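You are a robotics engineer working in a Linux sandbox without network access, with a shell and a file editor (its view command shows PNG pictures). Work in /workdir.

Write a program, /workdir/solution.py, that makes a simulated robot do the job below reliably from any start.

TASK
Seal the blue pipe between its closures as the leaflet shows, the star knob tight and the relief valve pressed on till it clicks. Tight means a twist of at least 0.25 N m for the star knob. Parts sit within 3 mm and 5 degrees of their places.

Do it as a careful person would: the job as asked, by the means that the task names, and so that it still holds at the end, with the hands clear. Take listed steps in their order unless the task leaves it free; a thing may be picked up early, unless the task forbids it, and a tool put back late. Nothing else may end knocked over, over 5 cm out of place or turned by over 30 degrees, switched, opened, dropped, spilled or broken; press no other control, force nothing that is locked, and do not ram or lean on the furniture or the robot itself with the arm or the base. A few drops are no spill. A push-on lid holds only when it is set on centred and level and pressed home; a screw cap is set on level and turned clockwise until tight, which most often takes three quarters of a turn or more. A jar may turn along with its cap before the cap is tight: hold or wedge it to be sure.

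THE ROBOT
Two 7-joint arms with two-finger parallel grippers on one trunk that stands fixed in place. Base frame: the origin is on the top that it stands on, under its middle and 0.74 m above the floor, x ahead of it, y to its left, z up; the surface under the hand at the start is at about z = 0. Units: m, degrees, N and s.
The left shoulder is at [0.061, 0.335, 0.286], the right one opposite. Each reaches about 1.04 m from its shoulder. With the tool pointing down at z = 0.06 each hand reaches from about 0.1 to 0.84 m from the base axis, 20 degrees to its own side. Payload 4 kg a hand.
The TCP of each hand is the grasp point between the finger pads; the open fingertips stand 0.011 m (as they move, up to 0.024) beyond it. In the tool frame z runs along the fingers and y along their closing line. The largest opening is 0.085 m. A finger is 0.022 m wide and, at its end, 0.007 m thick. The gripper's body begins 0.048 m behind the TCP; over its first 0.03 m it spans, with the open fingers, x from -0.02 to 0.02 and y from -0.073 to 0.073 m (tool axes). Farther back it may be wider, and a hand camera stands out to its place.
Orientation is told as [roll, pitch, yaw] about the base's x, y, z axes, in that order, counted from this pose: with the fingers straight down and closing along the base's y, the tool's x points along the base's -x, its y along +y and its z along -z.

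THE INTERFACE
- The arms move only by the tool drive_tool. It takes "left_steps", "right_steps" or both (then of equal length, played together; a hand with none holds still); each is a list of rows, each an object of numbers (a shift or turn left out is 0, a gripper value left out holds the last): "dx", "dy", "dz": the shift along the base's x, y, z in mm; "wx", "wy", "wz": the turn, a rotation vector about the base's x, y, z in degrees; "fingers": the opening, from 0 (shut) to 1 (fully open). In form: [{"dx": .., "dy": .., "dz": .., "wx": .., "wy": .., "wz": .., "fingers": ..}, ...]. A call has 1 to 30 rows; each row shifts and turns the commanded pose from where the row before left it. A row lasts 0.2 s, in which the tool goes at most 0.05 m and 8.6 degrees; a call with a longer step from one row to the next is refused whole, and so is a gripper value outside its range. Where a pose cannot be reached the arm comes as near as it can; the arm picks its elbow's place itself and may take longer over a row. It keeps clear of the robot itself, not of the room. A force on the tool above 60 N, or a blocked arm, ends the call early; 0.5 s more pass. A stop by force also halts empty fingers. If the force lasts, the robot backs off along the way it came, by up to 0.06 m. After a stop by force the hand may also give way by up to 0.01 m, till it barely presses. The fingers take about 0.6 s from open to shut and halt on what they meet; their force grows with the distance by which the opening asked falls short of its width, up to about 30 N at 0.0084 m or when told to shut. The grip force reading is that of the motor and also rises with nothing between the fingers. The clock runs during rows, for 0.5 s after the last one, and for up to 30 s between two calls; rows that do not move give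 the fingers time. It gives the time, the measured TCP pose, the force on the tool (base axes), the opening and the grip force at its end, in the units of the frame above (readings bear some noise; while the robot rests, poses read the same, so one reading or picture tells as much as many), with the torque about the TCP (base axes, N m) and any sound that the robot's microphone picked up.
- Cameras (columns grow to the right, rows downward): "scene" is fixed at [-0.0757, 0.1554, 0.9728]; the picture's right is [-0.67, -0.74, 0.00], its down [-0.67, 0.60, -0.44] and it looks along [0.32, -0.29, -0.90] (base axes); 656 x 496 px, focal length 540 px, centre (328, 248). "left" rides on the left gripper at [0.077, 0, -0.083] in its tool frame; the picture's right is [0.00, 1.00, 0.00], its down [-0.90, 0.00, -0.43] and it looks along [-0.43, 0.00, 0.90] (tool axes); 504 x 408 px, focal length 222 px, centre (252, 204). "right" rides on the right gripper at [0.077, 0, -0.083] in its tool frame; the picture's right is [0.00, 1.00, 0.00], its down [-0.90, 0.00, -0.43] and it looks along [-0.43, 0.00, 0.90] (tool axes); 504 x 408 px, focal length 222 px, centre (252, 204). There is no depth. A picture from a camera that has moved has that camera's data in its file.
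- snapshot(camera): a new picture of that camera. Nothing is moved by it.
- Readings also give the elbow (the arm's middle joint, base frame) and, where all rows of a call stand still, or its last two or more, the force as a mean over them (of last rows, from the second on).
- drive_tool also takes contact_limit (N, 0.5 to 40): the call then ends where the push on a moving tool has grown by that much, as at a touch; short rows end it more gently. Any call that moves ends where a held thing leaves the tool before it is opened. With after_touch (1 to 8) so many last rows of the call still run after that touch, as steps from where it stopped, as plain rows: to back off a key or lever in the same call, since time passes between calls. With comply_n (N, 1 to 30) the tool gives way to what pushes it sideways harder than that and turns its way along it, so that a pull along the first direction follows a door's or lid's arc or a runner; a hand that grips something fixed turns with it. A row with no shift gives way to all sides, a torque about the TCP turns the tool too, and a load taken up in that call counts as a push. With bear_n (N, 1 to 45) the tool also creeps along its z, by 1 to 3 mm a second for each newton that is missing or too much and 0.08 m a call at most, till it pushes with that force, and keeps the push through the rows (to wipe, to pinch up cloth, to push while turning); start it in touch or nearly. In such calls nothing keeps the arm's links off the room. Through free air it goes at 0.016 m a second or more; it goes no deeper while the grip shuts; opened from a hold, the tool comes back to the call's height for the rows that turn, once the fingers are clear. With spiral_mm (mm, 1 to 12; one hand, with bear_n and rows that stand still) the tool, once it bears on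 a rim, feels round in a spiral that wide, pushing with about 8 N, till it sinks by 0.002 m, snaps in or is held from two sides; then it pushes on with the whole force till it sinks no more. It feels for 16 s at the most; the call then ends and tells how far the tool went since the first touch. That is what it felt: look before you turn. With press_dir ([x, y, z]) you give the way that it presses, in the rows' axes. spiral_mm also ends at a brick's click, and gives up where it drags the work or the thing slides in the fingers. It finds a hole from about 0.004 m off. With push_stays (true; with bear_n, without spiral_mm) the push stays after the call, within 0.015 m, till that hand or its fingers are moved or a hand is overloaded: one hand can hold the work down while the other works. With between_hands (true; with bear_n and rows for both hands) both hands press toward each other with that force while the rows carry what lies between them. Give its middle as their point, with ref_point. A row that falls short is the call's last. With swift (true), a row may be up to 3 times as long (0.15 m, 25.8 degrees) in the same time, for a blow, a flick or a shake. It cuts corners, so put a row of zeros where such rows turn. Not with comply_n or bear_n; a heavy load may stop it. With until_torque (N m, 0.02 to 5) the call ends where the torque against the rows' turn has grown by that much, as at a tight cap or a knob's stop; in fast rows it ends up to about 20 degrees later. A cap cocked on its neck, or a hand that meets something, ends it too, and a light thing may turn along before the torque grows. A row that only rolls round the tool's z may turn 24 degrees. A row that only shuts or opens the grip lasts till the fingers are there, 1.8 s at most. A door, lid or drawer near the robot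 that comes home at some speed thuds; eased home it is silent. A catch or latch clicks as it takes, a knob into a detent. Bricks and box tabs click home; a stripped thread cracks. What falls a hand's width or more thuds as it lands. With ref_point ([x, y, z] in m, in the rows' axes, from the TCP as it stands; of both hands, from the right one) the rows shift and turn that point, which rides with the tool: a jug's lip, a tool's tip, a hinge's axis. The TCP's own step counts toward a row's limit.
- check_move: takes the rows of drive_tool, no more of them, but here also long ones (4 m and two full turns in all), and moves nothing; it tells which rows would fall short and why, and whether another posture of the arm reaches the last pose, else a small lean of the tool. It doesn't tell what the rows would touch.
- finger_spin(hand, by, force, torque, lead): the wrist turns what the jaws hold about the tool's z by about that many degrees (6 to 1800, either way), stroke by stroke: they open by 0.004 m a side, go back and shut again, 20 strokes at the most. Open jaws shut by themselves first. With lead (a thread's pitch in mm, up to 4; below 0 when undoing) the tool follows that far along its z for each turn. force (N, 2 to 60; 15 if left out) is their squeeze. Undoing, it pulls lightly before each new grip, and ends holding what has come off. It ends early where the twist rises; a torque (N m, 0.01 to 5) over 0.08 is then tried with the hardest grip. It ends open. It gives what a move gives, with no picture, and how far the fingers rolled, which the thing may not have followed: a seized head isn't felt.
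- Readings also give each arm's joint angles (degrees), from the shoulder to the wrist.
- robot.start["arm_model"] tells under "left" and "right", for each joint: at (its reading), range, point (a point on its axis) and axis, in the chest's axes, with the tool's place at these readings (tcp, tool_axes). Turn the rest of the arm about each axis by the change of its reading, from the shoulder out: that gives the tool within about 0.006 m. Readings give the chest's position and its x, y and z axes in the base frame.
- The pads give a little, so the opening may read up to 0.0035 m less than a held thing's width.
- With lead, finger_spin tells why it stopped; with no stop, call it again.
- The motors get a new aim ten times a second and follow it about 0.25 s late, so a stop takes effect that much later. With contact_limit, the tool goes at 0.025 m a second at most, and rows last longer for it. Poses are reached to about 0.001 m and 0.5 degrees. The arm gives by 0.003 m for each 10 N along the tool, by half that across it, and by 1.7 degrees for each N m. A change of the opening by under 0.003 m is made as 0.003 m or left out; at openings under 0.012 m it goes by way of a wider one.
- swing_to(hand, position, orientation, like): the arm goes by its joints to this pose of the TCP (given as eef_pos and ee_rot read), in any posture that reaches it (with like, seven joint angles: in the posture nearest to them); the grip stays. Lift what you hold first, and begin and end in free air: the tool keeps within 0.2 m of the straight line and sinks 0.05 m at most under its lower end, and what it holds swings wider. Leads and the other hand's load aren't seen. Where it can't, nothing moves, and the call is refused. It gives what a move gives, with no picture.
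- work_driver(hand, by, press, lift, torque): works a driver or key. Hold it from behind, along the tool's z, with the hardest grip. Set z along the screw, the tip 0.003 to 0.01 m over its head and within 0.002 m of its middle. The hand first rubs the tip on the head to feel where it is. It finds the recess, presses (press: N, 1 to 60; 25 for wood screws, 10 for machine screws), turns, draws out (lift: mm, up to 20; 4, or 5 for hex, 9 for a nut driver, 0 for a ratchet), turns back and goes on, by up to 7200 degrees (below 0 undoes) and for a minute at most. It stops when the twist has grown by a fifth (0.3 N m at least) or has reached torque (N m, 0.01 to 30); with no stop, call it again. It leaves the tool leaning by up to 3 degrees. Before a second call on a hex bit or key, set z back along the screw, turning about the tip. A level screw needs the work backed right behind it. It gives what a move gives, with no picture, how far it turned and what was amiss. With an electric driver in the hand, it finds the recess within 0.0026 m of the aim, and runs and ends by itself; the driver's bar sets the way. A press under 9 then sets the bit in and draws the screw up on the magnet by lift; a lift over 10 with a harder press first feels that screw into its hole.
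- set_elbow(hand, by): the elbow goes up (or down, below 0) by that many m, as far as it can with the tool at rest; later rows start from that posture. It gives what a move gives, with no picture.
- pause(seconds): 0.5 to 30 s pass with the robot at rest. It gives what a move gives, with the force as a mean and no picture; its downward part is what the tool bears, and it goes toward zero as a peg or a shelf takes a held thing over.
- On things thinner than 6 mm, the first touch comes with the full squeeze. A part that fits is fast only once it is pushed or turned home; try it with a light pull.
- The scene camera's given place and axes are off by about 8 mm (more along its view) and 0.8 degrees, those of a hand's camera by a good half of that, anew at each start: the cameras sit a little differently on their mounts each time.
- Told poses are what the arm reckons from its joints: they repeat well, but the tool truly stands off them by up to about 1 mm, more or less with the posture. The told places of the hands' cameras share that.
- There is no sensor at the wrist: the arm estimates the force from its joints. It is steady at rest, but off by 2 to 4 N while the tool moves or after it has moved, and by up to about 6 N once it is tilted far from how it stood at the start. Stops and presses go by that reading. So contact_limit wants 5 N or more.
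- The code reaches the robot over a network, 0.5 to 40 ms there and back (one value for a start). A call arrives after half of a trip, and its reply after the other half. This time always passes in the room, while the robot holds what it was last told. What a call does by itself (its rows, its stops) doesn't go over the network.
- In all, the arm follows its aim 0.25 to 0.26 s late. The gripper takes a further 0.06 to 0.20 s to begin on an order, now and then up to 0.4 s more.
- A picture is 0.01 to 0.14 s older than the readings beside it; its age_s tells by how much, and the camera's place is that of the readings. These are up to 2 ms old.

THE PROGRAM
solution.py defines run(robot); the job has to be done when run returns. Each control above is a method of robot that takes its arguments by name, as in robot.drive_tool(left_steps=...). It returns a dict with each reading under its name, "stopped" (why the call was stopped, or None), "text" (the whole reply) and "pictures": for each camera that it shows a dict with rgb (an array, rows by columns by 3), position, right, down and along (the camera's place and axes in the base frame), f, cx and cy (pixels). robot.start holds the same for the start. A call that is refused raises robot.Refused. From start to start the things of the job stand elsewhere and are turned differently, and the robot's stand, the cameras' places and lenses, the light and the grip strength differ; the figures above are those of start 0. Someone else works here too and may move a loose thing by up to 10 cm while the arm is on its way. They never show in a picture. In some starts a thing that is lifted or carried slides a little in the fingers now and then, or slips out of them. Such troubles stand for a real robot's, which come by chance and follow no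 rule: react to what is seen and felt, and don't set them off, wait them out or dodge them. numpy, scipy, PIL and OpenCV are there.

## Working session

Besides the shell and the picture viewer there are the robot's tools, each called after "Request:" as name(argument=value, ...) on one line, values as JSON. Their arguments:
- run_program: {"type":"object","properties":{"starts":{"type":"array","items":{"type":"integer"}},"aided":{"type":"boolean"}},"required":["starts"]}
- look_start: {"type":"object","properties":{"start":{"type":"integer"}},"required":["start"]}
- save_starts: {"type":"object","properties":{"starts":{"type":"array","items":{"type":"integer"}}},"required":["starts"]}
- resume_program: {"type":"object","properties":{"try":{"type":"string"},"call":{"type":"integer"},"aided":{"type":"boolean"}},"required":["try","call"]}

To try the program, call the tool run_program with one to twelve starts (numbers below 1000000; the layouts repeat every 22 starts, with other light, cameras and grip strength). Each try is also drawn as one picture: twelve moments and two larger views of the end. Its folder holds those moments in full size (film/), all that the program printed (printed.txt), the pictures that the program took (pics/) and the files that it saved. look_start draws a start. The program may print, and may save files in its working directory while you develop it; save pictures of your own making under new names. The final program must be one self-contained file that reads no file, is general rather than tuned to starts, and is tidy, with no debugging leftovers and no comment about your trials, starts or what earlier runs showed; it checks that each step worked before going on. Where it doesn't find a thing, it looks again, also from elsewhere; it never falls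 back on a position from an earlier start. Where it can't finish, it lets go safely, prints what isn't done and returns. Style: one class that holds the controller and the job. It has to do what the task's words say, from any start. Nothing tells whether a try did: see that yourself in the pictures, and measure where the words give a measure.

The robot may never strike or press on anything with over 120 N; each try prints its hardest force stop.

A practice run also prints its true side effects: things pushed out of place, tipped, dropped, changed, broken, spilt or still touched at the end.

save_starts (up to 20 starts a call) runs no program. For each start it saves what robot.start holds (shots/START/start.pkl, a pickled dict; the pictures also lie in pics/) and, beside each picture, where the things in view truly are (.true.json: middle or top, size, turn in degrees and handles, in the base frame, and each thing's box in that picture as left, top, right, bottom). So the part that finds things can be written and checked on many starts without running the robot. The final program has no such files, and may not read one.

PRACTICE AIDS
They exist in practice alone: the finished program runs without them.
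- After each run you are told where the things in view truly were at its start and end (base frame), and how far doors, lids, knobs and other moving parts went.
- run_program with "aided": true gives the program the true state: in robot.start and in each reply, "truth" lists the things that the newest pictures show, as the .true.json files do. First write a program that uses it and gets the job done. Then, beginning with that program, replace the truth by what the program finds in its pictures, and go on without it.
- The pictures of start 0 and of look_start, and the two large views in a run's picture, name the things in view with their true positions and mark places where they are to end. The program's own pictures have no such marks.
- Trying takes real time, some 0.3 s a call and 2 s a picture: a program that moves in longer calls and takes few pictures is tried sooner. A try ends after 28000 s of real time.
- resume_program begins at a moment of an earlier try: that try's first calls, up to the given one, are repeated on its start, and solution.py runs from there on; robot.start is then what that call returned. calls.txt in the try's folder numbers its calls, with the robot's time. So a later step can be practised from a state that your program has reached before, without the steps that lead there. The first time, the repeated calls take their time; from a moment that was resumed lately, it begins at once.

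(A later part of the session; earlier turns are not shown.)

```bash
cd /workdir; cat src/c_see.py src/d_move.py
```

```text
    # Seeing

    def calibrate(self, hand, view):
        """Finds the hand camera's pose in the tool frame from where the open jaws show in its pictures."""
        tool, mount = self.rotation(hand), self.mounts[hand]
        told = Bag(**{**vars(view), "origin": (view.origin - self.position(hand)) @ tool, "axes": view.axes @ tool})
        if not mount.pictures:
            mount.origin, mount.axes = told.origin, told.axes
        if self.width(hand) < FULL_OPENING - 0.001 or len(mount.pictures) > 7:
            return
        mount.pictures.append(view.rgb)
        told.rgb = np.mean(mount.pictures, 0)
        points, normals = (x[::2] for x in outline(told, OPEN_JAWS, np.zeros(3), np.eye(3)))
        shifts = block(*[np.arange(-14, 14.1, 1.4)] * 3)
        pixels = project(told, shifts[:, None] + points)
        dark = cv2.GaussianBlur(likeness(told.rgb, "dark"), (0, 0), 1.2)
        drops = (sample(dark, pixels - 1.5 * normals) - sample(dark, pixels + 1.5 * normals)).clip(0, 1).sum(1)
        starts = [shifts[number] for number in np.argsort(-drops)[:5]]
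        jaws = max((fit(told, [OPEN_JAWS], start, np.eye(3), [0.01] * 6, reaches=(5, 3, 2, 2))
                    for start in starts), key=lambda found: found.quality * found.shown)
        mount.origin, mount.axes = (told.origin - jaws.centre) @ jaws.turn, told.axes @ jaws.turn

    def develop(self, camera, picture):
        """A picture with its corrected camera, its colours and the places where the robot stands in the way."""
        view = Bag(origin=np.array(picture["position"]), focal=picture["f"], rgb=balanced(picture["rgb"]), doubt=0.02,
                   axes=np.array([picture["right"], picture["down"], picture["along"]]),
                   middle=np.array([picture["cx"], picture["cy"]]) - 0.5)
        view.like = {colour: likeness(view.rgb, colour) for colour in BLOB_LEVELS}
        view.cover = np.full(view.rgb.shape[:2], np.inf, np.float32)
        if camera in HANDS:
            self.calibrate(camera, view)
            tcp, tool, mount = self.position(camera), self.rotation(camera), self.mounts[camera]
            view.origin, view.axes, view.doubt = tcp + tool @ mount.origin, mount.axes @ tool.T, 0.004
            cover(view, [tcp + piece @ tool.T for piece in hand_pieces(self.width(camera))], 0)
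        balls = [(np.add(start, share * np.subtract(end, start)), radius)
                 for start, end, radius in TRUNK for share in np.linspace(0, 1, 16)]
        for hand, arm in self.arms.items():
            centres, radii = self.balls(hand, self.joints(hand)[None], self.width(hand))
            balls += list(zip(centres[0], radii))[:14 if hand == camera else None]
            balls += [(arm.shoulder * (1, 1, share), 0.05) for share in np.linspace(0, 1, 8)]
        cover(view, [np.maximum(centre + radius * BALL, (-9, -9, 0)) for centre, radius in balls])
        return view

    def look(self, camera, picture=None):
        """Takes a picture and brings what is known of the bench up to date."""
        view = self.develop(camera, picture or self.robot.snapshot(camera=camera)["pictures"][camera])
        self.notice_leaflet(view)
        if self.leaflet:
            cover(view, [self.leaflet.centre + LEAFLET_SHEET @ self.leaflet.turn.T])
            self.notice_wall(view)
        if self.held and self.held.hand == camera:
            self.notice_held(view)
        self.notice_plate(view)
        view.known_plate, view.fallen = self.plate, self.fallen
        self.notice_parts(view)
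        if self.wall and self.wall.views == WALL_VIEWS:
            self.notice_strip(view)
        return view

    def notice_leaflet(self, view):
        """Finds the leaflet's stand, which the arms have to keep clear of, by the pattern of its drawings."""
        if self.leaflet and self.leaflet.error < 0.006:
            return
        found = match(view, LEAFLET_MARKS, self.random)
        if found.score > 4:
            found.error = uncertainty(view, found.centre) + 0.03 / found.score
            if not self.leaflet or found.error < self.leaflet.error:
                self.leaflet = found

    def notice_wall(self, view):
        """Gathers evidence for the line behind the leaflet where the bench top meets the wall's dark rail."""
        if not self.wall:
            yaws, depths = (x.ravel() for x in np.meshgrid(np.arange(-25, 25.1, 1), np.arange(0.18, 0.42, 0.006)))
            turns = self.leaflet.turn @ turned(yaws)
            self.wall = Bag(turns=turns, feet=self.leaflet.centre + depths[:, None] * turns[:, :, 1], views=0,
                            scores=-10 * depths - np.abs(yaws) / 10, bare=np.zeros(len(STRIP_ROWS), bool))
        wall = self.wall
        if wall.views < WALL_VIEWS:
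            line = wall.feet[:, None] + np.linspace(-0.9, 0.9, 91)[:, None] * wall.turns[:, None, :, 0]
            for gap in (0.008, 0.022):
                bench, rail = (line + side * gap * wall.turns[:, None, :, 1] for side in (-1, 1))
                rises = np.diff([sample(view.like["black"], project(view, x)) for x in (bench, rail)], axis=0)[0]
                wall.scores += ((rises - 0.5).clip(0, 1) * visible(view, bench) * visible(view, rail)).sum(1)
            wall.centre, wall.turn = wall.feet[wall.scores.argmax()], wall.turns[wall.scores.argmax()]
            wall.views += 1

    def notice_strip(self, view):
        """Notes the stretches of the strip along the wall that show nothing but the bench top and loose parts."""
        spots = self.wall.centre + STRIP_ROWS @ self.wall.turn.T
        bare = visible(view, spots) & (likeness(sample(view.rgb, project(view, spots)), "dark") < 0.7)
        for thing in self.loose:
            bare |= bulk(thing)(spots) < 0.02
        self.wall.bare |= np.convolve(bare.all(1), np.ones(9), "same") == 9

    def rig_pieces(self):
        """Convex pieces of the rod and of the parts that are already in their places."""
        pieces = [self.plate.centre + lathe((5, 20), (5, 187), x=1000 * ROD.x, sides=8) @ self.plate.turn.T]
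        for step in self.seated:
            place = self.place(step)
            pieces.append(place.centre + 1.04 * step.kind.corners @ place.turn.T)
        return pieces

    def notice_plate(self, view):
        """Follows the base plate by its edges, holes, nipple and rod, or finds it anew by its marks."""
        stacked = max([PLATE_TOP] + [step.foot + step.kind.length for step in self.seated if step.post is ROD])
        rod = body(None, lathe((4, min(1000 * stacked + 6, 183)), (4, 184), (3, 187), x=1000 * ROD.x))
        bodies, guesses = PLATE_BODIES + [NIPPLE_BODY, rod], []
        if self.plate:
            cover(view, self.rig_pieces())
            if np.linalg.norm(view.origin - self.on_post(ROD, ROD.top)) < 0.08:  # Too near to be found in the picture.
                bodies.remove(rod)
            guesses.append(fit(view, bodies, self.plate.centre, self.plate.turn, [0.005, 0.005, 0, 0, 0, 0.05]))
        marked = None if guesses and guesses[0].quality > 0.45 else match(view, PLATE_MARKS, self.random)
        if marked and marked.score > 1.4:
            found = fit(view, bodies, marked.centre, marked.turn, [0.01, 0.01, 0, 0, 0, 0.1])
            well_known = self.plate and self.plate.error < 0.005
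            if not well_known or found.quality > 0.5 and np.linalg.norm(found.centre - self.plate.centre) < 0.15:
                guesses.append(found)
        best = max(guesses, key=lambda guess: guess.quality * guess.shown ** 0.5, default=None)
        if best and best.quality * best.shown ** 0.5 > 0.36:
            best.error = uncertainty(view, best.centre) / best.shown
            if best.quality < 0.55 and not (self.plate and best is guesses[0]):
                best.error += 0.005
            if self.supersedes(best, self.plate):
                self.plate = best

    @staticmethod
    def supersedes(new, old):
        """Whether a new sighting is about as exact as the old one, or shows that the thing was moved."""
        if not old or new.error < max(1.3 * old.error, 0.002):
            return True
        return np.linalg.norm(new.centre - old.centre) > 2 * new.error

    def on_bench(self, point, fallen=False):
        """Whether a loose part can be there. Only one that fell can be on the base plate."""
        if min(np.linalg.norm((point - arm.shoulder) * FLAT) for arm in self.arms.values()) > 0.85:
            return False
        if self.wall and not -0.95 < (point - self.wall.centre) @ self.wall.turn[:, 1] < -0.02:
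            return False
        if on_plate(self.plate, point):
            return fallen and np.linalg.norm(point - self.on_post(NIPPLE, point[2])) > 0.015
        return True

    def missing(self, kind):
        """How many parts of this kind must still be somewhere on the bench."""
        return kind.count - sum(step.kind is kind for step in self.seated) - bool(self.held and self.held.kind is kind)

    def notice_parts(self, view):
        """Recognises the coloured patches, and follows or forgets the parts that no patch accounts for."""
        found, free = [], ~np.isfinite(view.cover)
        for colour in BLOB_LEVELS:
            kinds = [kind for kind in PARTS if kind.colour == colour and self.missing(kind)]
            for blob in blobs(view, colour, free) if kinds else ():
                middle = centroid(blob).tolist()
                if not any(cv2.pointPolygonTest(thing.blob, middle, False) > 0 for thing in found
                           if thing.kind.colour == colour or thing.kind is PIPE):
                    thing = recognise(view, blob, kinds, self.loose)
                    if thing and thing.credit > 0.5 and self.on_bench(thing.centre, thing.kind in self.fallen):
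                        thing.blob = blob
                        found.append(thing)
        cover(view, [thing.centre + thing.kind.corners @ thing.turn.T for thing in found if thing.kind.alike])
        kept = []
        for old in self.loose:
            new = next((thing for thing in found if same_spot(old, thing)), None)
            if not new:
                new = measure(view, old)
                new.lead = old.lead
                if new.credit < (0.28 if old.kind in self.fallen and new.shown > 0.9 else 0.4):
                    if new.quality > 0.3 or new.shown < 0.7 or new.error > max(2 * old.error, 0.008):
                        kept.append(old)
                    continue
                found.append(new)
            if not self.supersedes(new, old):
                found = [old if thing is new else thing for thing in found]
        for thing in found:
            thing.view = view
        self.loose = []
        for thing in sorted(found + kept, key=lambda thing: 10 * thing.error - thing.credit):
            if self.missing(thing.kind) and not any(same_spot(thing, other) for other in self.loose):
                self.loose.append(thing)

    def believed(self, kind):
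        """The most credible sightings of a kind of part, no more than there can be."""
        return [thing for thing in self.loose if thing.kind is kind][:self.missing(kind)]

    # Clearance

    def fixtures(self):
        """What rises above the loose things. Until the leaflet is found, only the arms' first room counts as free."""
        if not self.leaflet:
            return [lambda points: -self.first_room(points), lambda points: points[..., 2] - 0.23]
        leaflet, inward = wedge(self.leaflet, LEAFLET_FACES), (self.wall.turn @ turned([-4, 4]))[:, :, 1]
        return [lambda points: leaflet(points) - self.leaflet.error,
                lambda points: ((self.wall.centre - points) @ inward.T).min(-1) - 0.01]

    def strip(self):
        """The distance from those stretches of the strip along the wall that have not been seen bare."""
        wall, stops = self.wall, STRIP_ROWS[:, 0, 0]
        whole, aside = wedge(wall, STRIP_FACES), np.abs(stops[:, None] - stops[~wall.bare]).min(1)
        return lambda points: whole(points).clip(np.interp((points - wall.centre) @ wall.turn[:, 0], stops, aside))

    def surroundings(self, thing=None):
        """What the hand may meet low over the bench, apart from the thing that it goes for, and with which balls."""
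        obstacles = [(lambda points: points[..., 2], WITHOUT_PADS)]
        obstacles += [(bulk(other, min(other.error, 0.01)), WITH_PADS) for other in self.loose if other is not thing]
        obstacles += [(drum(peg.centre, UP, PIN.radius + min(peg.error, 0.01), PIN.length), WITH_PADS)
                      for peg in self.loose if peg.kind is PEG]
        if self.wall:
            obstacles.append((self.strip() if thing else wedge(self.wall, STRIP_FACES), WITHOUT_PADS))
        if self.plate:
            balls, beside = WITH_PADS if thing else WITHOUT_PADS, thing and not on_plate(self.plate, thing.centre)
            obstacles.append((wedge(self.plate, PLATE_FACES), WITH_PADS if beside else WITHOUT_PADS))
            obstacles += [(drum(self.on_post(post, 0), UP, post.radius, 2 * post.top), balls) for post in (ROD, NIPPLE)]
            obstacles += [(drum(self.place(step).centre, UP, step.kind.radius, step.kind.length), balls)
                          for step in self.seated]
        return obstacles

    def gaps(self, hand, joints, width, obstacles, both_arms=True):
        """For each row of joint angles, the least gap to each obstacle, each fixture and each part of the robot.

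        Without both arms, the other one counts only as far as it cannot make way.
        """
        centres, radii = self.balls(hand, joints, width)
        gaps = [distance(centres[:, which]) - radii[which] for distance, which in obstacles]
        gaps += [distance(centres) - radii for distance in self.fixtures()]
        gaps += [from_segment(centres, start, end) - radii - radius - 0.007 for start, end, radius in TRUNK]
        gaps += [from_segment(centres[:, 9:], arm.shoulder * FLAT, arm.shoulder) - radii[9:] - 0.059
                 for arm in self.arms.values()]
        gaps.append(from_segment(centres[:, 13:], self.arms[hand].shoulder, centres[:, :1]) - radii[13:] - 0.055)
        other = self.body_of(OTHER[hand]) if both_arms else (self.arms[OTHER[hand]].shoulder + [0.06 * UP], 0.06)
        gaps.append(self.apart(centres, radii, *other) - 0.025)
        return np.stack([gap.min(1) for gap in gaps], 1)

    def body_of(self, hand):
        centres, radii = self.balls(hand, self.joints(hand)[None], self.width(hand))
        return centres[0], radii

    @staticmethod
    def apart(centres, radii, others, sizes):
        """The gap from each ball to the nearest of the others."""
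        squares = (centres ** 2).sum(-1)[..., None] + (others ** 2).sum(-1) - 2 * centres @ others.T
        return (np.sqrt(np.maximum(squares, 0)) - sizes).min(-1) - radii

    def airway(self, hand, joints):
        """The gaps for an arm that has to stay above everything loose."""
        clutter = (lambda points: points[..., 2] - CLUTTER, slice(7, None))
        return self.gaps(hand, joints, self.width(hand), [clutter])

    # Moving

    def call(self, control, **arguments):
        """Runs a control and tells whether it was stopped. A part that has left the hand is a setback."""
        self.state = getattr(self.robot, control)(**arguments)
        self.clicked |= any(sound in self.state["text"] for sound in ("snap", "click"))
        held = self.held
        if held and (self.width(held.hand) < held.width - 0.008 or self.grip_force(held.hand) < 0.25 * held.force):
            self.held, self.search_around = None, self.position(held.hand)
            self.fallen.append(held.kind)
            raise Setback("the %s slipped out of the hand" % held.kind.name)
        return bool(self.state["stopped"])

    def drive(self, hand, position, rotation=None, stride=0.03, **options):
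        """Moves the tool on a straight line, and tells whether it was stopped."""
        shift, turn = position - self.position(hand), np.zeros(3)
        if rotation is not None:
            turn = Rotation.from_matrix(rotation @ self.rotation(hand).T).as_rotvec(degrees=True)
        count = min(30, int(max(np.linalg.norm(shift) / stride, np.linalg.norm(turn) / 6)) + 1)
        row = dict(zip(("dx", "dy", "dz", "wx", "wy", "wz"), (np.append(1000 * shift, turn) / count).tolist()))
        return self.call("drive_tool", **{hand + "_steps": [row] * count}, **options)

    def settle(self, hand, position, rotation):
        """Corrects the tool's pose until it is within a millimetre."""
        for _ in range(3):
            twist = Rotation.from_matrix(rotation @ self.rotation(hand).T).magnitude()
            if np.linalg.norm(position - self.position(hand)) + 0.05 * twist < 0.001:
                return
            if self.drive(hand, position, rotation):
                raise Setback(self.state["stopped"])
        if np.linalg.norm(position - self.position(hand)) > 0.003:
            raise Setback("the %s hand does not get to its place" % hand)

    def grip(self, hand, width):
        self.call("drive_tool", **{hand + "_steps": [{"fingers": min(width / FULL_OPENING, 1.0)}]})

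    def clearance(self, hand, joints, shift, width, obstacles, both_arms=True):
        """The least gap on a straight shift of the tool from these joint angles, or -1 if the arm cannot make it."""
        path, room = self.track(self.arms[hand], joints[None], shift)
        return self.gaps(hand, path[0, 1:], width, obstacles, both_arms).min() if room[0] > 0.01 else -1

    def check_way(self, hand, position, width, obstacles):
        """Makes sure that the arm can shift the tool straight to this place."""
        if self.clearance(hand, self.joints(hand), position - self.position(hand), width, obstacles) < 0:
            self.dead_ends[hand].append(self.joints(hand))
            raise Setback("something is in the way of the %s hand" % hand)

    def rise(self, hand):
        """Lifts the hand and its load straight up until they are above everything loose."""
        centres, radii = self.body_of(hand)
        lack = CRUISE - (centres[14:, 2] - radii[14:]).min()
        if lack > 0.004:
            self.drive(hand, self.position(hand) + lack * UP, stride=0.02)

    def route(self, hand, goal):
        """Joint angles to go through on the way to the goal, from two random trees that grow toward each other.

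        A gap may be as narrow as at one of the ends; a gap to the room has to widen on the way from there.
        """
        arm, start = self.arms[hand], self.joints(hand)
        ends = np.array([start, goal])
        at_ends = self.airway(hand, ends)
        growth = 0.04 * (np.arange(at_ends.shape[1]) <= len(self.fixtures()))

        def free_share(one, other):
            shares = np.linspace(0, 1, int(np.abs(other - one) @ LEVERS / 0.02) + 2)
            joints = one + shares[:, None] * (other - one)
            away = np.abs(joints[:, None] - ends) @ LEVERS
            needed = np.minimum(0.025, (at_ends - 0.004 + growth * away[..., None]).min(1))
            blocked = np.any(self.airway(hand, joints) < needed, 1)
            return shares[max(blocked.argmax() - 2, 0)] if blocked.any() else 1.0

        def grow(tree, target):
            parent = min(tree, key=lambda path: np.abs(path[-1] - target) @ LEVERS)
            share = free_share(parent[-1], target)
            if share > 0:
                tree.append(parent + [parent[-1] + share * (target - parent[-1])])
            return share

        if free_share(start, goal) == 1:
            return [start, goal]
        trees = [[start]], [[goal]]
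        for attempt in range(400):
            spread = np.array([0.7, 0.4, 0.5, 0.5, 0.5, 0.5, 0.8]) * min(0.4 + attempt / 60, 1.6)
            target = start + self.random.random() * (goal - start) + spread * self.random.normal(size=7)
            target = np.clip(target, arm.low + 0.1, arm.high - 0.1)
            target[3] = max(target[3], 0.5)
            if grow(trees[attempt % 2], target) and grow(trees[1 - attempt % 2], trees[attempt % 2][-1][-1]) == 1:
                break
        else:
            raise NoWay("there is no free way for the %s arm" % hand)
        path = trees[0][-1] + trees[1][-1][-2::-1]
        for _ in range(30):
            i, j = sorted(self.random.choice(len(path) - 1, 2, replace=False))
            cut = [path[k] + self.random.random() * (path[k + 1] - path[k]) for k in (i, j)]
            if free_share(*cut) == 1:
                path = path[:i + 1] + cut + path[j + 1:]
        kept = [0]
        while kept[-1] < len(path) - 1:
            kept.append(next(k for k in range(len(path) - 1, kept[-1], -1)
                             if k == kept[-1] + 1 or free_share(path[kept[-1]], path[k]) == 1))
        return [path[k] for k in kept]

    def swing(self, hand, start, goal):
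        """Goes from one posture to the next, in pieces short enough for the arm to accept."""
        tcp, tool = self.forward(self.arms[hand], np.linspace(start, goal, 9))[:2]
        span, sag = np.abs(goal - start).max(), tcp[[0, -1], 2].min() - tcp[:, 2].min()
        if span < 1.6 and sag < 0.02 and from_segment(tcp, tcp[0], tcp[-1]).max() < 0.08:
            angles = Rotation.from_matrix(tool[-1] @ FINGERS_DOWN).as_euler("xyz", degrees=True)
            try:
                if self.call("swing_to", hand=hand, position=tcp[-1].tolist(), orientation=angles.tolist(),
                             like=np.degrees(goal).tolist()):
                    raise Setback(self.state["stopped"])
                return
            except self.robot.Refused as refusal:
                if span < 0.3:
                    raise NoWay(str(refusal)) from refusal
        self.swing(hand, start, (start + goal) / 2)
        self.swing(hand, (start + goal) / 2, goal)

    def travel(self, hand, goal):
        """Takes the arm to these joint angles, above everything loose."""
        self.rise(hand)
        try:
            path = self.route(hand, goal)
            for start, end in zip(path, path[1:]):
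                self.swing(hand, start, end)
        except NoWay:
            self.dead_ends[hand].append(goal)
            raise

    def make_way(self, hand, centres, radii):
        """Takes an arm away from these balls, if it is near them."""
        def gap(joints):
            return self.apart(*self.balls(hand, joints, self.width(hand)), centres, radii).min(1)

        now = self.joints(hand)
        if gap(now[None])[0] > 0.08:
            return
        grid = np.meshgrid(np.arange(-150, 151, 15), [-15, 0, 20], [25, 45, 70, 95])
        turn, lean, bend = (np.radians(angles).ravel() for angles in grid)
        joints = np.stack([turn, lean, 0 * turn, bend, 0 * turn, np.minimum(np.pi - lean - bend, 1.7),
                           np.full(len(turn), np.clip(now[6], -2.8, 2.8))], 1)
        gaps = self.airway(hand, joints)
        joints = joints[(gaps[:, :-1].min(1) > 0.025) & (gaps[:, -1] > min(self.airway(hand, now[None])[0, -1], 0.025))]
        if len(joints):
            self.travel(hand, joints[(np.abs(joints - now) @ LEVERS - 20 * np.minimum(gap(joints), 0.14)).argmin()])

    def clear_way(self, hand, joints, width, sight=()):
        """Takes the other arm away from these postures and from points that the camera has to see through."""
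        centres, radii = self.balls(hand, joints, width)
        self.make_way(OTHER[hand], np.vstack([*centres, *sight]), np.append(np.tile(radii, len(joints)),
                                                                            np.zeros(len(sight))))

    # Searching

    def look_at(self, target, distance):
        """Looks at a spot with whichever hand gets there most easily, from a place not used before."""
        yaws, tilts = np.meshgrid(np.arange(0, 360, 20) + 20 * self.random.random(), (-15, 0, 15, 30, 45))
        rotations, options = pointing(yaws.ravel(), tilts.ravel()), []
        for hand, mount in self.mounts.items():
            eyes = target - distance * rotations @ mount.axes[2]
            joints, index = self.postures(self.arms[hand], eyes - rotations @ mount.origin, rotations)
            if len(joints):
                eyes, gaps = eyes[index], self.airway(hand, joints)
                centres, radii = self.balls(hand, joints, self.width(hand))
                hidden = (from_segment(centres[:, :14], eyes[:, None], target) - radii[:14]).min(1) < 0.03
                costs = np.abs(joints - self.joints(hand)) @ LEVERS + (gaps[:, -1] < 0.02) + 2 * hidden
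                costs += 3 * bool(self.held and self.held.hand == hand) + 4 * (1 - unit(eyes - target)[:, 2])
                for earlier in self.viewpoints[-6:]:
                    costs += 2 * np.exp(-((eyes - earlier) ** 2).sum(1) / (0.3 * distance) ** 2)
                options += [Bag(cost=costs[i], hand=hand, joints=joints[i], eye=eyes[i])
                            for i in np.flatnonzero(gaps[:, :-1].min(1) > 0.025)]
        for best in sorted(options, key=lambda option: option.cost)[:12:6]:
            with suppress(NoWay):
                self.viewpoints.append(best.eye)
                self.clear_way(best.hand, best.joints[None], self.width(best.hand), np.linspace(best.eye, target, 6))
                self.travel(best.hand, best.joints)
                return self.look(best.hand)
        return self.look("scene")

    def survey(self, kinds):
        """Looks about until the leaflet, the plate and the parts of these kinds have all been seen from near."""
        spots = block(np.arange(-800, 801, 50), np.arange(-900, 901, 50), 0)
        unseen = np.exp(-((spots - self.search_around * FLAT) ** 2).sum(1) / 0.35 ** 2) + 0.01
        for attempt in range(18):
            things = [self.leaflet, self.plate]
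            for kind in kinds:
                things += (self.believed(kind) + [None] * kind.count)[:self.missing(kind)]
            vague = [thing for thing in things if thing and thing.error > (0.02 if thing is self.leaflet else 0.004)]
            if vague and attempt < 14:
                aim = vague[attempt % len(vague)]
                self.look_at(aim.centre, 0.5 if aim is self.leaflet else 0.4)
                self.loose = [thing for thing in self.loose if thing is not aim]
                if self.plate is aim and attempt > 2:
                    self.plate = None
            elif all(things):
                return
            else:
                likely = unseen * [self.on_bench(spot) for spot in spots]
                near = np.linalg.norm(spots[:, None] - spots, axis=2) < 0.17
                target = spots[(near @ likely).argmax()]
                view = self.look_at(target, 0.45)
                away = np.linalg.norm(spots - target, axis=1)
                unseen *= np.where(visible(view, spots) & (away < 0.3), 0.1, np.where(away < 0.17, 0.5, 1))
                self.look("scene")
```

```bash
cd /workdir; sed -n 1,330p src/e_job.py
```

```text
    # Planning grips

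    def on_post(self, post, height):
        """The point at this height on the axis of the rod or the nipple."""
        return self.plate.centre + self.plate.turn @ (post.x, 0, height)

    def place(self, step):
        """Where the step's part belongs."""
        return Bag(centre=self.on_post(step.post, step.foot + step.kind.length / 2), turn=step.turn)

    def opening(self, step):
        """How wide the fingers are as they come down around a part. After failures they make do with less room."""
        return step.width + (0.018 if self.failures < 2 else 0.01)

    def approaches(self, hand, positions, rotations, height, width, obstacles):
        """The ways for a hand to come straight down by this height to one of the poses, with what each costs.

        Ways near a posture that proved a dead end cost more, and after failures chance has a say in the costs.
        """
        arm = self.arms[hand]
        joints, index = self.postures(arm, positions, rotations)
        if not len(joints):
            return []
        paths, room = self.track(arm, joints, height * UP)
        gaps = self.gaps(hand, paths.reshape(-1, 7), width, obstacles, False).reshape(*paths.shape[:2], -1).min(1)
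        costs = np.exp(-gaps.clip(0) / 0.012).sum(1) + 2 * np.exp(-room / 0.15)
        costs += 0.5 * self.failures * self.random.random(len(costs))
        for dead_end in self.dead_ends[hand]:
            costs += 2 * np.exp(-((np.abs(paths - dead_end) @ LEVERS).min(1) / 0.15) ** 2)
        return [Bag(cost=costs[i], path=paths[i], rotation=rotations[index[i]])
                for i in np.flatnonzero((room > 0.05) & (gaps.min(1) > 0.003))]

    def deliveries(self, step, hold, goal, obstacles):
        """The ways to bring a part, so held, down to the goal."""
        rotation, yaws = righted(hold, goal, FINGERS_DOWN), np.arange(0, 360, 15)
        if lies(goal.turn):
            yaws = [heading(goal.turn[:, 2]) - heading(rotation @ hold.turn[:, 2])]
        rotations, height = turned(yaws) @ rotation, CRUISE + step.kind.length / 2 - goal.centre[2]
        return self.approaches(hold.hand, goal.centre - rotations @ hold.centre, rotations, height,
                               step.width + 0.012, obstacles)

    def plan(self, step, thing, goal, slants):
        """The best way to take the thing so that the same hand can bring it to the goal (if any), or None.

        A camera that looks right along the part cannot tell its height, so such holds cost more.
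        """
        top, best = thing.turn @ step.turn[2], None
        sides = [1] if not step.kind.alike else [-1, 1] if lies(thing.turn) else [np.sign(top[2])]
        at_thing, at_goal = self.surroundings(thing), self.surroundings()
        for hand, slant, side in product(HANDS, slants, sides):
            rotations = stances(thing, side * top, slant)
            if not len(rotations):
                continue
            hold = hold_for(step, hand, slant, lies(thing.turn))
            off_axis = np.linalg.norm(np.cross(self.mounts[hand].origin - hold.centre, hold.turn[:, 2]))
            picks = self.approaches(hand, thing.centre - rotations @ hold.centre, rotations, CRUISE,
                                    self.opening(step), at_thing)
            for pick, drop in product(picks, self.deliveries(step, hold, goal, at_goal) if picks and goal else picks):
                way = np.abs(pick.path[-1] - self.joints(hand)) + np.abs(pick.path[-1] - drop.path[-1])
                tilt = max(angle_between(end.rotation[:, 2], -UP) for end in (pick, drop))
                cost = pick.cost + drop.cost + tilt / 45 + 0.2 * way @ LEVERS + 2 * np.exp(-(off_axis / 0.02) ** 2)
                if not best or cost < best.cost:
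                    best = Bag(cost=cost, thing=thing, top=side * top, hold=hold, pick=pick, drop=drop)
        return best

    # Taking a part

    def take(self, step, plan):
        """Comes down on the part in stages, measuring it anew at each, and lifts it."""
        hand, thing, rotation, top = plan.hold.hand, plan.thing, plan.pick.rotation, plan.top
        opening = self.opening(step)
        self.clear_way(hand, np.vstack([plan.pick.path[[0, -1]], plan.drop.path[[0, -1]]]), FULL_OPENING)
        self.grip(hand, FULL_OPENING)
        self.travel(hand, plan.pick.path[-1])
        for height in (0.14, 0.06, 0.0, 0.0):
            view = self.look(hand)
            thing = self.follow(thing)
            if lies(thing.turn):
                axis = thing.turn[:, 2] * np.sign(thing.turn[:, 2] @ top)
                rotation, top = turned(heading(axis) - heading(top)) @ rotation, axis
            elif step.kind is KNOB and height > 0.1:
                rotation = turned((heading(thing.turn[:, 0]) - heading(rotation[:, 1]) + 18) % 36 - 18) @ rotation
            position = thing.centre - rotation @ plan.hold.centre
            self.check_way(hand, position, opening, self.surroundings(thing))
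            if height < 0.1 and self.width(hand) > opening + 0.004:
                self.grip(hand, opening)
            if height == 0 and thing.view is not view:
                raise Setback("the %s is not to be seen" % step.kind.name)
            if self.position(hand)[2] > position[2] + height + 0.01:
                if self.drive(hand, position + height * UP, rotation, **({} if height else {"contact_limit": 12})):
                    raise Setback(self.state["stopped"])
        self.settle(hand, position, rotation)
        self.loose.remove(thing)
        self.grasp(step, plan.hold, thing.centre)
        self.rise(hand)
        self.look(hand)

    def close_on(self, step, hand):
        """Shuts the hand and makes sure that it has something as wide as the part."""
        self.grip(hand, step.squeeze)
        if not -0.009 < self.width(hand) - step.width < 0.004 or self.grip_force(hand) < 1:
            self.grip(hand, self.opening(step))
            raise Setback("the grip on the %s failed" % step.kind.name)

    def grasp(self, step, hold, centre):
        """Takes hold of the part whose middle is at this place."""
        hand = hold.hand
        self.close_on(step, hand)
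        self.hold, self.clicked = hold, False
        self.held = Bag(centre=(centre - self.position(hand)) @ self.rotation(hand) * (1, 0, 1), turn=hold.turn,
                        hand=hand, kind=step.kind, step=step, width=self.width(hand), force=self.grip_force(hand),
                        setbacks=0)

    def follow(self, thing):
        """The newest sighting of a thing that is expected to rest as before."""
        for other in self.loose:
            if same_rest(other, thing) and np.linalg.norm(other.centre - thing.centre) < 0.025:
                return other
        self.search_around = thing.centre
        raise Setback("the %s is not where it was" % thing.kind.name)

    def notice_held(self, view):
        """Measures how the part has slid down or swivelled between the pads. Only a clear change is believed."""
        held, kind = self.held, self.held.kind
        tcp, tool = self.position(held.hand), self.rotation(held.hand)
        narrowed = min((self.width(held.hand) + 0.0003) / held.step.width, 1) if kind is SEAL else 1
        squeezed = held.turn.T @ np.diag([1, narrowed, 1]) @ held.turn
        pivot = UP * np.clip((0.015 * UP - held.centre) @ held.turn[:, 2], -kind.length / 2, kind.length / 2)
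        bodies = [body(shape.colour, *(piece @ squeezed - pivot for piece in shape.pieces), kind=shape.kind)
                  for shape in kind.bodies]
        start, frame, tries = tcp + tool @ (held.centre + held.turn @ pivot), turned(heading(tool[:, 1]) - 90), []
        end_on = abs(unit(start - view.origin) @ tool @ held.turn[:, 2]) > 0.9
        wariness = 2 if end_on or kind is VALVE else 1  # Shiny sides fade from the picture at grazing angles.
        for slip, spin in product(SLIPS, kind.spins):
            found = fit(view, bodies, start - slip.drop * UP, tool @ turned(0, slip.swivel) @ held.turn @ turned(spin),
                        [*slip.spread, 0.3 * (kind is KNOB)], frame, slip.reaches)
            found.credit = found.quality - wariness * slip.doubt - 30 * max(found.centre[2] - start[2], 0)
            tries.append(found)
        found = max(tries, key=lambda found: found.credit)
        centre, turn = (found.centre - found.turn @ pivot - tcp) @ tool, tool.T @ found.turn
        swung = max(kind.length / 2, kind.radius) * (turn - held.turn)[:, 2]
        moved = np.linalg.norm(centre - held.centre + [swung, -swung], axis=1).max()
        if found.credit > 0.35 and moved > wariness * 0.002:
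            held.centre, held.turn = centre, turn
        cover(view, [tcp + tool @ held.centre + 1.1 * kind.corners @ (tool @ held.turn).T], 0)

    # Putting a part in its place

    def carry(self, step, goal):
        """Brings the held part above the goal."""
        hand = self.held.hand
        ways = self.deliveries(step, self.held, goal, self.surroundings())
        if not ways:
            raise Setback("the %s hand cannot put the %s down there" % (hand, step.kind.name))
        for way in ways:
            way.cost += 0.2 * np.abs(way.path[-1] - self.joints(hand)) @ LEVERS
            way.cost += self.airway(hand, way.path[[0, -1]])[:, -1].min() < 0.055
        way = min(ways, key=lambda way: way.cost)
        self.clear_way(hand, way.path[[0, -1]], FULL_OPENING)
        self.travel(hand, way.path[-1])

    def pose_for(self, step, height, aside=0):
        """The tool's pose that holds the part upright around its post, with its foot at this height."""
        hold = self.held or self.hold
        rotation = righted(hold, step, self.rotation(hold.hand))
        return self.on_post(step.post, height + step.kind.length / 2) + aside - rotation @ hold.centre, rotation

    def foot_height(self):
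        held = self.held
        return (self.position(held.hand) + self.rotation(held.hand) @ held.centre)[2] - held.kind.length / 2

    def guided(self, step):
        """Whether the held part is a snug one that is already on its post."""
        return not step.play and self.foot_height() < step.post.top

    def align(self, step, aside=0):
        """Centres the held part on its post by a new picture, unless the post already guides it."""
        hand = self.held.hand
        self.look(hand)
        position, rotation = self.pose_for(step, self.foot_height(), aside)
        if np.linalg.norm(position - self.position(hand)) > 0.03 or self.plate.error > 0.008:
            raise Setback("the base plate is not where it was")
        if not self.guided(step):
            self.settle(hand, position, rotation)

    def lower(self, step, height, force, aside=0):
        """Lowers the held part until its foot is at this height, and tells whether it met something first."""
        hand = self.held.hand
        position, rotation = self.pose_for(step, height, aside)
        if self.guided(step):
            position, rotation = self.position(hand) + (height - self.foot_height()) * UP, None
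        return self.drive(hand, position, rotation, stride=0.005, contact_limit=force)

    def insert(self, step):
        """Lowers the held part over its post until it rests, feeling around where it catches."""
        hand, entry = self.held.hand, max(step.post.top + 0.008, step.rest + 0.02)
        self.align(step)
        self.check_way(hand, self.pose_for(step, step.foot)[0], step.width + 0.012, self.surroundings())
        if self.foot_height() > entry:
            self.lower(step, entry, 8)
        for aside in [0, *0.0017 * AROUND]:
            self.align(step, aside)
            if self.foot_height() > step.rest + 0.04:
                if not self.lower(step, step.rest + 0.025, 8, aside):
                    self.align(step, aside)
            if self.foot_height() < step.rest + 0.04:
                self.lower(step, step.rest - 0.012, step.force, aside)
            if step.catches and self.foot_height() < step.rim + 0.002:
                self.call("drive_tool", **{hand + "_steps": [{}] * 2}, bear_n=10, spiral_mm=3, press_dir=[0, 0, -1])
            if self.foot_height() < step.rest + 0.004:
                return
            self.drive(hand, self.position(hand) + 0.012 * UP, stride=0.005)
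        raise Setback("the %s does not go into its place" % step.name)

    def release(self, step):
        self.held = None
        self.grip(self.hold.hand, step.width + 0.012)

    def inspect(self, step, play=0.0):
        """Where a picture shows the part on its post, if need be from higher up. A part not there is a setback."""
        hand, lean = self.hold.hand, 0.02 + 0.5 * play / step.kind.length
        spread = [0.0007 + play / 3] * 2 + [0.005, lean, lean, 0.3 * (step.kind is KNOB)]
        starts = list(product((0, 0.008, 0.016), 0.7 * play * AROUND[:7 if play else 1], step.kind.spins))
        for attempt in range(3):
            if attempt:
                self.drive(hand, self.position(hand) + 0.03 * UP, stride=0.01)
            view, place = self.look(hand), self.place(step)
            tries = [fit(view, step.kind.bodies, place.centre + lift * UP + aside, place.turn @ turned(spin), spread,
                         floor=step.rim) for lift, aside, spin in starts]
            found = max(tries, key=lambda found: found.quality - 3 * np.linalg.norm(found.centre - place.centre))
            found.foot = found.centre[2] - step.kind.length / 2
            if found.quality > 0.3:
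                return found
        self.seated.remove(step)
        self.fallen.append(step.kind)
        raise Setback("the %s is not on its post" % step.name)

    def reach_for(self, step):
        """Brings the open hand down around a part that sits on its post, and tells where its middle is."""
        hand, opening, rotation = self.hold.hand, self.opening(step), self.pose_for(step, step.rest)[1]
        self.grip(hand, opening)
        for height in (0.03, 0.0):
            centre = self.inspect(step, step.play).centre
            position = centre - rotation @ self.hold.centre + height * UP
            self.check_way(hand, position, opening, self.surroundings())
            if self.drive(hand, position, rotation, stride=0.005, contact_limit=8):
                raise Setback("the hand does not get to the %s" % step.name)
        self.settle(hand, position, rotation)
        return centre

    def take_back(self, step):
        """Grips a part again that does not sit right on its post, and lifts it a little."""
        self.grasp(step, self.hold, self.reach_for(step))
        self.seated.remove(step)
        self.drive(self.hold.hand, self.position(self.hold.hand) + 0.015 * UP, stride=0.005)

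    def sits(self, step, exactly):
        """Whether the part is seen down on its seat and, if that has to be exact, not tilted by its socket's rim."""
        found = self.inspect(step, step.play * step.catches)
        tilted = step.catches and exactly and angle_between(found.turn[:, 2], step.turn[:, 2]) > 3
        return found.foot < step.rest + 0.0045 and not tilted

    def seat(self, step):
        """Puts the part on its post and sees whether it rests there, even if it slipped on the way down."""
        for attempt in range(4):
            astray = False
            if self.held:
                try:
                    self.insert(step)
                except Setback as setback:
                    if self.held:
                        raise
                    print("Setback:", setback)
                    astray = step.play and not step.catches
                self.release(step)
                self.seated.append(step)
            else:
                self.reach_for(step)
            if not astray and self.sits(step, exactly=attempt < 2):
                return
            self.take_back(step)
        raise Setback("the %s does not sit right" % step.name)

    def tighten(self, step):
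        """Turns the knob down until the twist has risen twice running. One that binds too early is taken off again."""
        hand, rises = self.hold.hand, 0
        position, rotation = self.pose_for(step, step.rest)
        if np.linalg.norm(position - self.position(hand)) > 0.0025 or angle_between(self.rotation(hand)[:, 2], -UP) > 2:
            self.reach_for(step)
        for _ in range(8):
            self.call("finger_spin", hand=hand, by=720, lead=1.25, torque=TIGHTENING_TORQUE)
            rises = rises + 1 if "twist" in (self.state["stopped"] or "") else 0
            if rises == 2:
                break
        if self.inspect(step).foot > step.foot + 0.004:
            self.reach_for(step)
            self.call("finger_spin", hand=hand, by=-1800, lead=-1.25)
            self.take_back(step)
            raise Setback("the star knob does not run down its thread")
        if rises < 2:
            raise Setback("the star knob does not get tight")

    def press_on(self, step):
        """Presses on the valve's cap with the shut fingers until it has clicked and is firmly down.

        The arm gives sideways under the load, which would cock the valve, so each small step steers back.
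        """
        hand, rotation = self.hold.hand, self.rotation(self.hold.hand)
        tip = toe(rotation, PAD_HALF_WIDTH)
        cap = self.on_post(step.post, step.foot + step.kind.length)
        home = cap - rotation @ tip
        self.drive(hand, self.position(hand) * FLAT + (home[2] + 0.035) * UP)
        self.grip(hand, 0)
        self.check_way(hand, home, 0, self.surroundings())
        self.settle(hand, home + 0.012 * UP, rotation)
        unloaded, shifts = self.upward_force(hand), []
        for _ in range(25):
            lack = cap - self.position(hand) - self.rotation(hand) @ tip
            if self.upward_force(hand) - unloaded > (20 if self.clicked else 38) or lack[2] > 0.004:
                break
            shifts.append(lack * FLAT - 0.002 * UP)
            self.drive(hand, self.position(hand) + shifts[-1])
        self.drive(hand, self.position(hand) - sum(shifts), stride=0.01)
        self.settle(hand, home + 0.035 * UP, rotation)
        self.grip(hand, FULL_OPENING)
        self.inspect(step)
        if not self.clicked or abs(lack[2]) > 0.004:
            raise Setback("the relief valve does not go home")
```

```bash
cd /workdir; sed -n 330,630p src/e_job.py
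```

```text
    # Putting a part aside

    def room(self, spots, thing=None):
        """How far the spots are from each thing but this one, and from where the bench may end behind the trunk."""
        feet = [drum(foot * FLAT, UP, 0.06, 1) for foot in (UP, *(arm.shoulder for arm in self.arms.values()))]
        distances = [distance for distance, _ in self.surroundings(thing)[1:]] + self.fixtures() + feet
        return np.stack([distance(spots) for distance in distances] + [spots[:, 0] + 0.03], 1)

    def free_spots(self):
        """Spots between the arms' feet and the leaflet that have room around them, those near the plate first."""
        front = self.leaflet.centre + block((-210, 210), 0, 0) @ self.leaflet.turn.T
        corners = np.vstack([front] + [arm.shoulder * FLAT for arm in self.arms.values()])
        spots = self.random.dirichlet([0.6] * 4, 300) @ corners
        room = self.room(spots).min(1)
        middle = self.plate.centre if self.plate else corners.mean(0)
        order = np.argsort(np.linalg.norm(spots - middle, axis=1) - 2 * np.minimum(room, 0.1))
        chosen = []
        for spot in spots[order][room[order] > 0.06]:
            if all(np.linalg.norm(spot - other) > 0.07 for other in chosen):
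                chosen.append(spot)
        return chosen

    def put_down(self, step, goal):
        """Stands or lays the held part on the bench."""
        hand = self.held.hand
        self.carry(step, goal)
        self.look(hand)
        rotation = righted(self.held, goal, self.rotation(hand))
        position = goal.centre - rotation @ self.held.centre
        self.check_way(hand, position, step.width + 0.012, self.surroundings())
        self.settle(hand, position + 0.025 * UP, rotation)
        self.drive(hand, position - 0.001 * UP, rotation, stride=0.005, contact_limit=6)
        self.release(step)
        self.loose.append(Bag(kind=step.kind, centre=goal.centre, turn=goal.turn, error=0.003, credit=0.5, lead=0.15))
        self.look(hand)
        self.rise(hand)

    def strokes(self, thing):
        """The strokes of the shut fingertips that move a part toward free room, their starts counted from its middle.

        A slender part that lies is rolled, a short one on its rim is tipped, and any other is pushed at its foot.
        """
        kind, axis, corners = thing.kind, thing.turn[:, 2], thing.kind.corners @ thing.turn.T
        on_side, crest = abs(axis[2]) < 0.5, corners[:, 2].max()
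        rolls = on_side and kind.slender
        for yaw in (90, 270) if rolls else range(0, 360, 180 if on_side else 20):
            way = turned(heading(axis) + yaw)[:, 0]
            shift = way * (0.022 if rolls else 0.055)
            line = thing.centre + np.linspace(0, 0.8, 5)[:, None] * shift
            room = self.room(line, thing)
            if rolls:
                starts = [(crest + 0.01) * UP + along * kind.length * axis - 0.004 * way for along in (0, 0.3, -0.3)]
            else:
                behind = ((corners @ way).min() - 0.016) * way
                floor = PLATE_TOP * (wedge(self.plate, PLATE_FACES[:4])(line + behind).min() < 0.014)
                height = max(floor + 0.005 - thing.centre[2], 0.003 if on_side else -1)
                starts = [behind + height * UP] * int(height < crest - 0.004)
            if np.all(room > np.minimum(room[0], kind.radius) - 0.002):
                cost = 3 * np.exp(-room[-1] / 0.04).sum()
                cost += sum(6 * np.exp(-((line[-1] - spot) ** 2).sum() / 0.03 ** 2) for spot in self.nudged_from)
                yield from (Bag(start=start, shift=shift, rolls=rolls, cost=cost) for start in starts)

    def plan_nudge(self, thing):
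        """The best stroke that a hand can make, or None."""
        obstacles, itself, options = self.surroundings(thing), (bulk(thing), WITH_PADS), []
        for stroke, hand in product(self.strokes(thing), HANDS):
            yaws, tilts = np.meshgrid(heading(stroke.shift) + np.arange(0, 360, 30), NUDGING_TILTS)
            rotations = pointing(yaws.ravel(), tilts.ravel())
            starts = [thing.centre + stroke.start - rotation @ toe(rotation, 0.007) for rotation in rotations]
            for way in self.approaches(hand, np.array(starts), rotations, CRUISE, 0, [*obstacles, itself]):
                way.cost += stroke.cost + angle_between(way.rotation[:, 2], -UP) / 30
                options.append(Bag(hand=hand, stroke=stroke, **vars(way)))
        return next((way for way in sorted(options, key=lambda way: way.cost)
                     if self.clearance(way.hand, way.path[0], way.stroke.shift, 0, obstacles, False) > 0.003), None)

    def nudge(self, thing):
        """Moves a part that no hand can take with the shut fingertips."""
        plan = self.plan_nudge(thing)
        if not plan:
            raise Setback("no hand gets to the %s" % thing.kind.name)
        hand, rotation, stroke = plan.hand, plan.rotation, plan.stroke
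        self.clear_way(hand, plan.path[[0, -1]], FULL_OPENING)
        self.grip(hand, 0)
        self.travel(hand, plan.path[-1])
        for height in (0.1, 0.0):
            self.look(hand)
            thing = self.follow(thing)
            position = thing.centre + stroke.start - rotation @ toe(rotation, 0.007)
            self.check_way(hand, position, 0, self.surroundings(thing))
            if self.drive(hand, position + height * UP, rotation, **({} if height else {"contact_limit": 8})):
                raise Setback(self.state["stopped"])
        for start in (position, position + stroke.shift / 2)[:1 + stroke.rolls]:
            self.check_way(hand, start + stroke.shift, 0, self.surroundings(thing))
            self.settle(hand, start, rotation)
            if stroke.rolls:
                self.drive(hand, start - 0.014 * UP, stride=0.002, contact_limit=5)
                self.drive(hand, self.position(hand) - 0.002 * UP)
            self.drive(hand, self.position(hand) + stroke.shift, stride=0.002, contact_limit=10)
            self.drive(hand, self.position(hand) + 0.01 * UP - 0.2 * stroke.shift * (not stroke.rolls), stride=0.003)
        self.loose.remove(thing)
        self.nudged_from.append(thing.centre)
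        self.search_around = thing.centre + stroke.shift
        self.drive(hand, position + 0.03 * UP)
        self.rise(hand)
        self.grip(hand, FULL_OPENING)
        self.look(hand)

    def relay(self, step, thing):
        """Moves a part that no hand can take straight to its place, if possible to where one can."""
        lying, options = lies(thing.turn) and step.kind.slender, []
        slants, turns = (LYING_SLANTS, turned(np.arange(0, 360, 30), 90)) if lying else (SLANTS, [step.turn])
        for spot in self.free_spots()[:12] if self.plan(step, thing, None, slants) else ():
            for goal in (on_spot(step.kind, spot, turn) for turn in turns):
                plan = self.plan(step, thing, goal, slants)
                if plan:
                    onward = self.plan(step, goal, self.place(step), step.slants)
                    cost = 2 * onward.cost if onward else 100 + 10 * self.random.random()
                    options.append(Bag(cost=plan.cost + cost, plan=plan, goal=goal, onward=onward))
            if any(option.onward for option in options):
                break
        if options:
            best = min(options, key=lambda option: option.cost)
            self.take(step, best.plan)
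            self.put_down(step, best.goal)
        else:
            self.nudge(thing)

    def put_aside(self):
        """Gets rid of the held part without dropping it."""
        step, hand = self.held.step, self.held.hand
        turns = [step.turn, *turned(np.arange(0, 360, 60), 90)][:7 if step.kind.slender else 1]
        for turn, spot in product(turns, self.free_spots()):
            goal = on_spot(step.kind, spot, turn)
            if self.deliveries(step, self.held, goal, self.surroundings()):
                self.put_down(step, goal)
                return
        self.drive(hand, self.position(hand) - self.foot_height() * UP, contact_limit=6)
        self.release(step)
        self.rise(hand)

    # Turning a part over

    def meet(self, offset, facing):
        """Brings the hand with the part over a free spot, and the other hand a little way in front of it.

        The offset and the facing tell the first hand's pose in the other one's tool frame once both have the part.
        """
        giver, taker, count = self.held.hand, OTHER[self.held.hand], 12000
        below = self.free_spots() or [self.position(giver) * FLAT]
        spots = self.random.choice(below, count) + self.random.uniform(0.28, 0.5, (count, 1)) * UP
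        rotations = Rotation.random(count, self.random).as_matrix()
        giving, index = self.postures(self.arms[giver], spots + rotations @ offset, rotations @ facing)
        free = self.airway(giver, giving)[:, :-1].min(1) > 0.025
        taking, pair = self.postures(self.arms[taker], spots[index[free]], rotations[index[free]])
        giving, index = giving[free][pair], index[free][pair]
        paths, room = self.track(self.arms[taker], taking, -STANDOFF * rotations[index, :, 2])
        gaps = np.minimum(*(self.airway(taker, paths[:, end])[:, :-1].min(1) for end in (0, -1)))
        taking, ways = paths[:, -1], []
        costs = (np.abs(giving - self.joints(giver)) + np.abs(taking - self.joints(taker))) @ LEVERS
        costs += 5 * spots[index, 2] - 2 * room + 3 * np.exp(-gaps / 0.04)
        for i in np.flatnonzero((gaps > 0.025) & (room > 0.1)):
            centres, radii = self.balls(giver, giving[[i]], self.width(giver))
            if self.apart(*self.balls(taker, taking[[i]], self.width(taker)), centres[0], radii).min() > 0.025:
                ways.append(i)
        for i in sorted(ways, key=lambda i: costs[i])[:20:5]:
            with suppress(NoWay):
                self.clear_way(giver, np.linspace(self.joints(giver), giving[i], 4), FULL_OPENING)
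                self.travel(giver, giving[i])
                self.travel(taker, taking[i])
                return
        raise Setback("the hands have no room to meet")

    def hand_over(self, step):
        """Passes the held part to the other hand, which takes it from the opposite side and crosswise.

        The first hand lets go by degrees, so that a squeezed seal does not spring out of the other.
        """
        held, giver, taker = self.held, self.held.hand, OTHER[self.held.hand]
        hold = hold_for(step, taker, 0)
        hold.centre = hold.centre + (-0.002 if step.width == 2 * step.kind.radius else 0.0005) * UP
        facing = hold.turn @ turned(-heading(held.turn[1])) @ held.turn.T
        offset = hold.centre - facing @ held.centre
        self.grip(taker, step.width + 0.018)
        self.meet(offset, facing)
        rotation = self.rotation(giver) @ facing.T
        position = self.position(giver) - rotation @ offset
        try:
            self.settle(taker, position - 0.03 * rotation[:, 2], rotation)
            if self.drive(taker, position, rotation, stride=0.005, contact_limit=8):
                raise Setback(self.state["stopped"])
            self.settle(taker, position, rotation)
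            held.force = 0
            self.close_on(step, taker)
            self.held = None
            for slack in (-0.004, -0.001, 0.002, 0.018):
                self.grip(giver, held.step.width + slack)
            self.grasp(step, hold, position + rotation @ hold.centre)
        finally:
            self.drive(taker, position - STANDOFF * rotation[:, 2], rotation, stride=0.01)

    def turn_over(self, step, thing):
        """Takes a part that rests upside down and stands it on the bench the right way up."""
        plan = self.plan(inverted(step), thing, None, SLANTS)
        if plan:
            self.take(inverted(step), plan)
            self.hand_over(step)
            self.put_aside()
        else:
            self.nudge(thing)

    # The job

    def fetch(self, step):
        """Finds the step's part and takes it, by way of another spot if need be."""
        self.survey([step.kind])
        things = self.believed(step.kind)
        if not (things and self.plate and self.leaflet):
            raise Setback("the %s, the base plate or the leaflet is not to be found" % step.name)
        handy = [thing for thing in things if step.kind.alike or thing.turn[2] @ step.turn[2] > -0.5]
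        plans = [self.plan(step, thing, self.place(step), step.slants) for thing in handy]
        thing = (handy + [thing for thing in things if thing not in handy])[self.failures // 2 % len(things)]
        if any(plans):
            self.take(step, min(filter(None, plans), key=lambda plan: plan.cost))
        elif thing in handy:
            self.relay(step, thing)
        else:
            self.turn_over(step, thing)

    def assemble(self, step):
        """Does whatever is left to do of a step."""
        for _ in range(3):
            if not self.held and step not in self.seated:
                self.fetch(step)
        if self.held:
            self.survey([])
            if not self.plate:
                raise Setback("the base plate is not to be found")
            self.carry(step, self.place(step))
        elif step not in self.seated:
            raise Setback("no hand can take the %s to its place" % step.name)
        self.seat(step)
        if step.kind is KNOB:
            self.tighten(step)
        if step.kind is VALVE:
            self.press_on(step)
        self.rise(self.hold.hand)

    def recover(self, step, giving_up=False):
        """Frees the empty hands, lifts both and doubts what was seen of the step's part.

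        A held part that has twice given trouble is put down to be taken anew.
        """
        for hand in HANDS:
            if self.width(hand) < 0.055 and not (self.held and self.held.hand == hand):
                self.grip(hand, 0.058)
            self.rise(hand)
        self.look("scene")
        for thing in self.believed(step.kind):
            thing.error = max(thing.error, 0.005)
        if self.held:
            self.held.setbacks += 1
            if giving_up or self.held.setbacks > 1:
                self.put_aside()

    def attempt(self, action, *arguments):
        """Tells whether the action got through."""
        try:
            action(*arguments)
        except (Setback, self.robot.Refused) as setback:
            print("Setback:", setback)
            return False
        return True

    def run(self):
        """Takes the steps in their order, each one again after a setback, until all are done or one keeps failing."""
        for camera in ("scene", *HANDS):
            self.look(camera, self.robot.start["pictures"][camera])
        for hand in HANDS:
            self.attempt(self.rise, hand)
        self.attempt(self.survey, [step.kind for step in STEPS])
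        left = list(STEPS)
        while left and self.failures < 8:
            if self.attempt(self.assemble, left[0]):
                left, self.failures = left[1:], 0
            else:
                self.failures += 1
                self.attempt(self.recover, left[0])
        if left:
            self.attempt(self.recover, left[0], True)
            print("Not done:", ", ".join(step.name for step in left))
        else:
            self.attempt(self.make_way, self.hold.hand, self.on_post(ROD, ROD.top)[None], 0.05)
            print("The pipe is sealed, the star knob is tight and the relief valve is on.")


def run(robot):
    PipeTestJob(robot).run()
```

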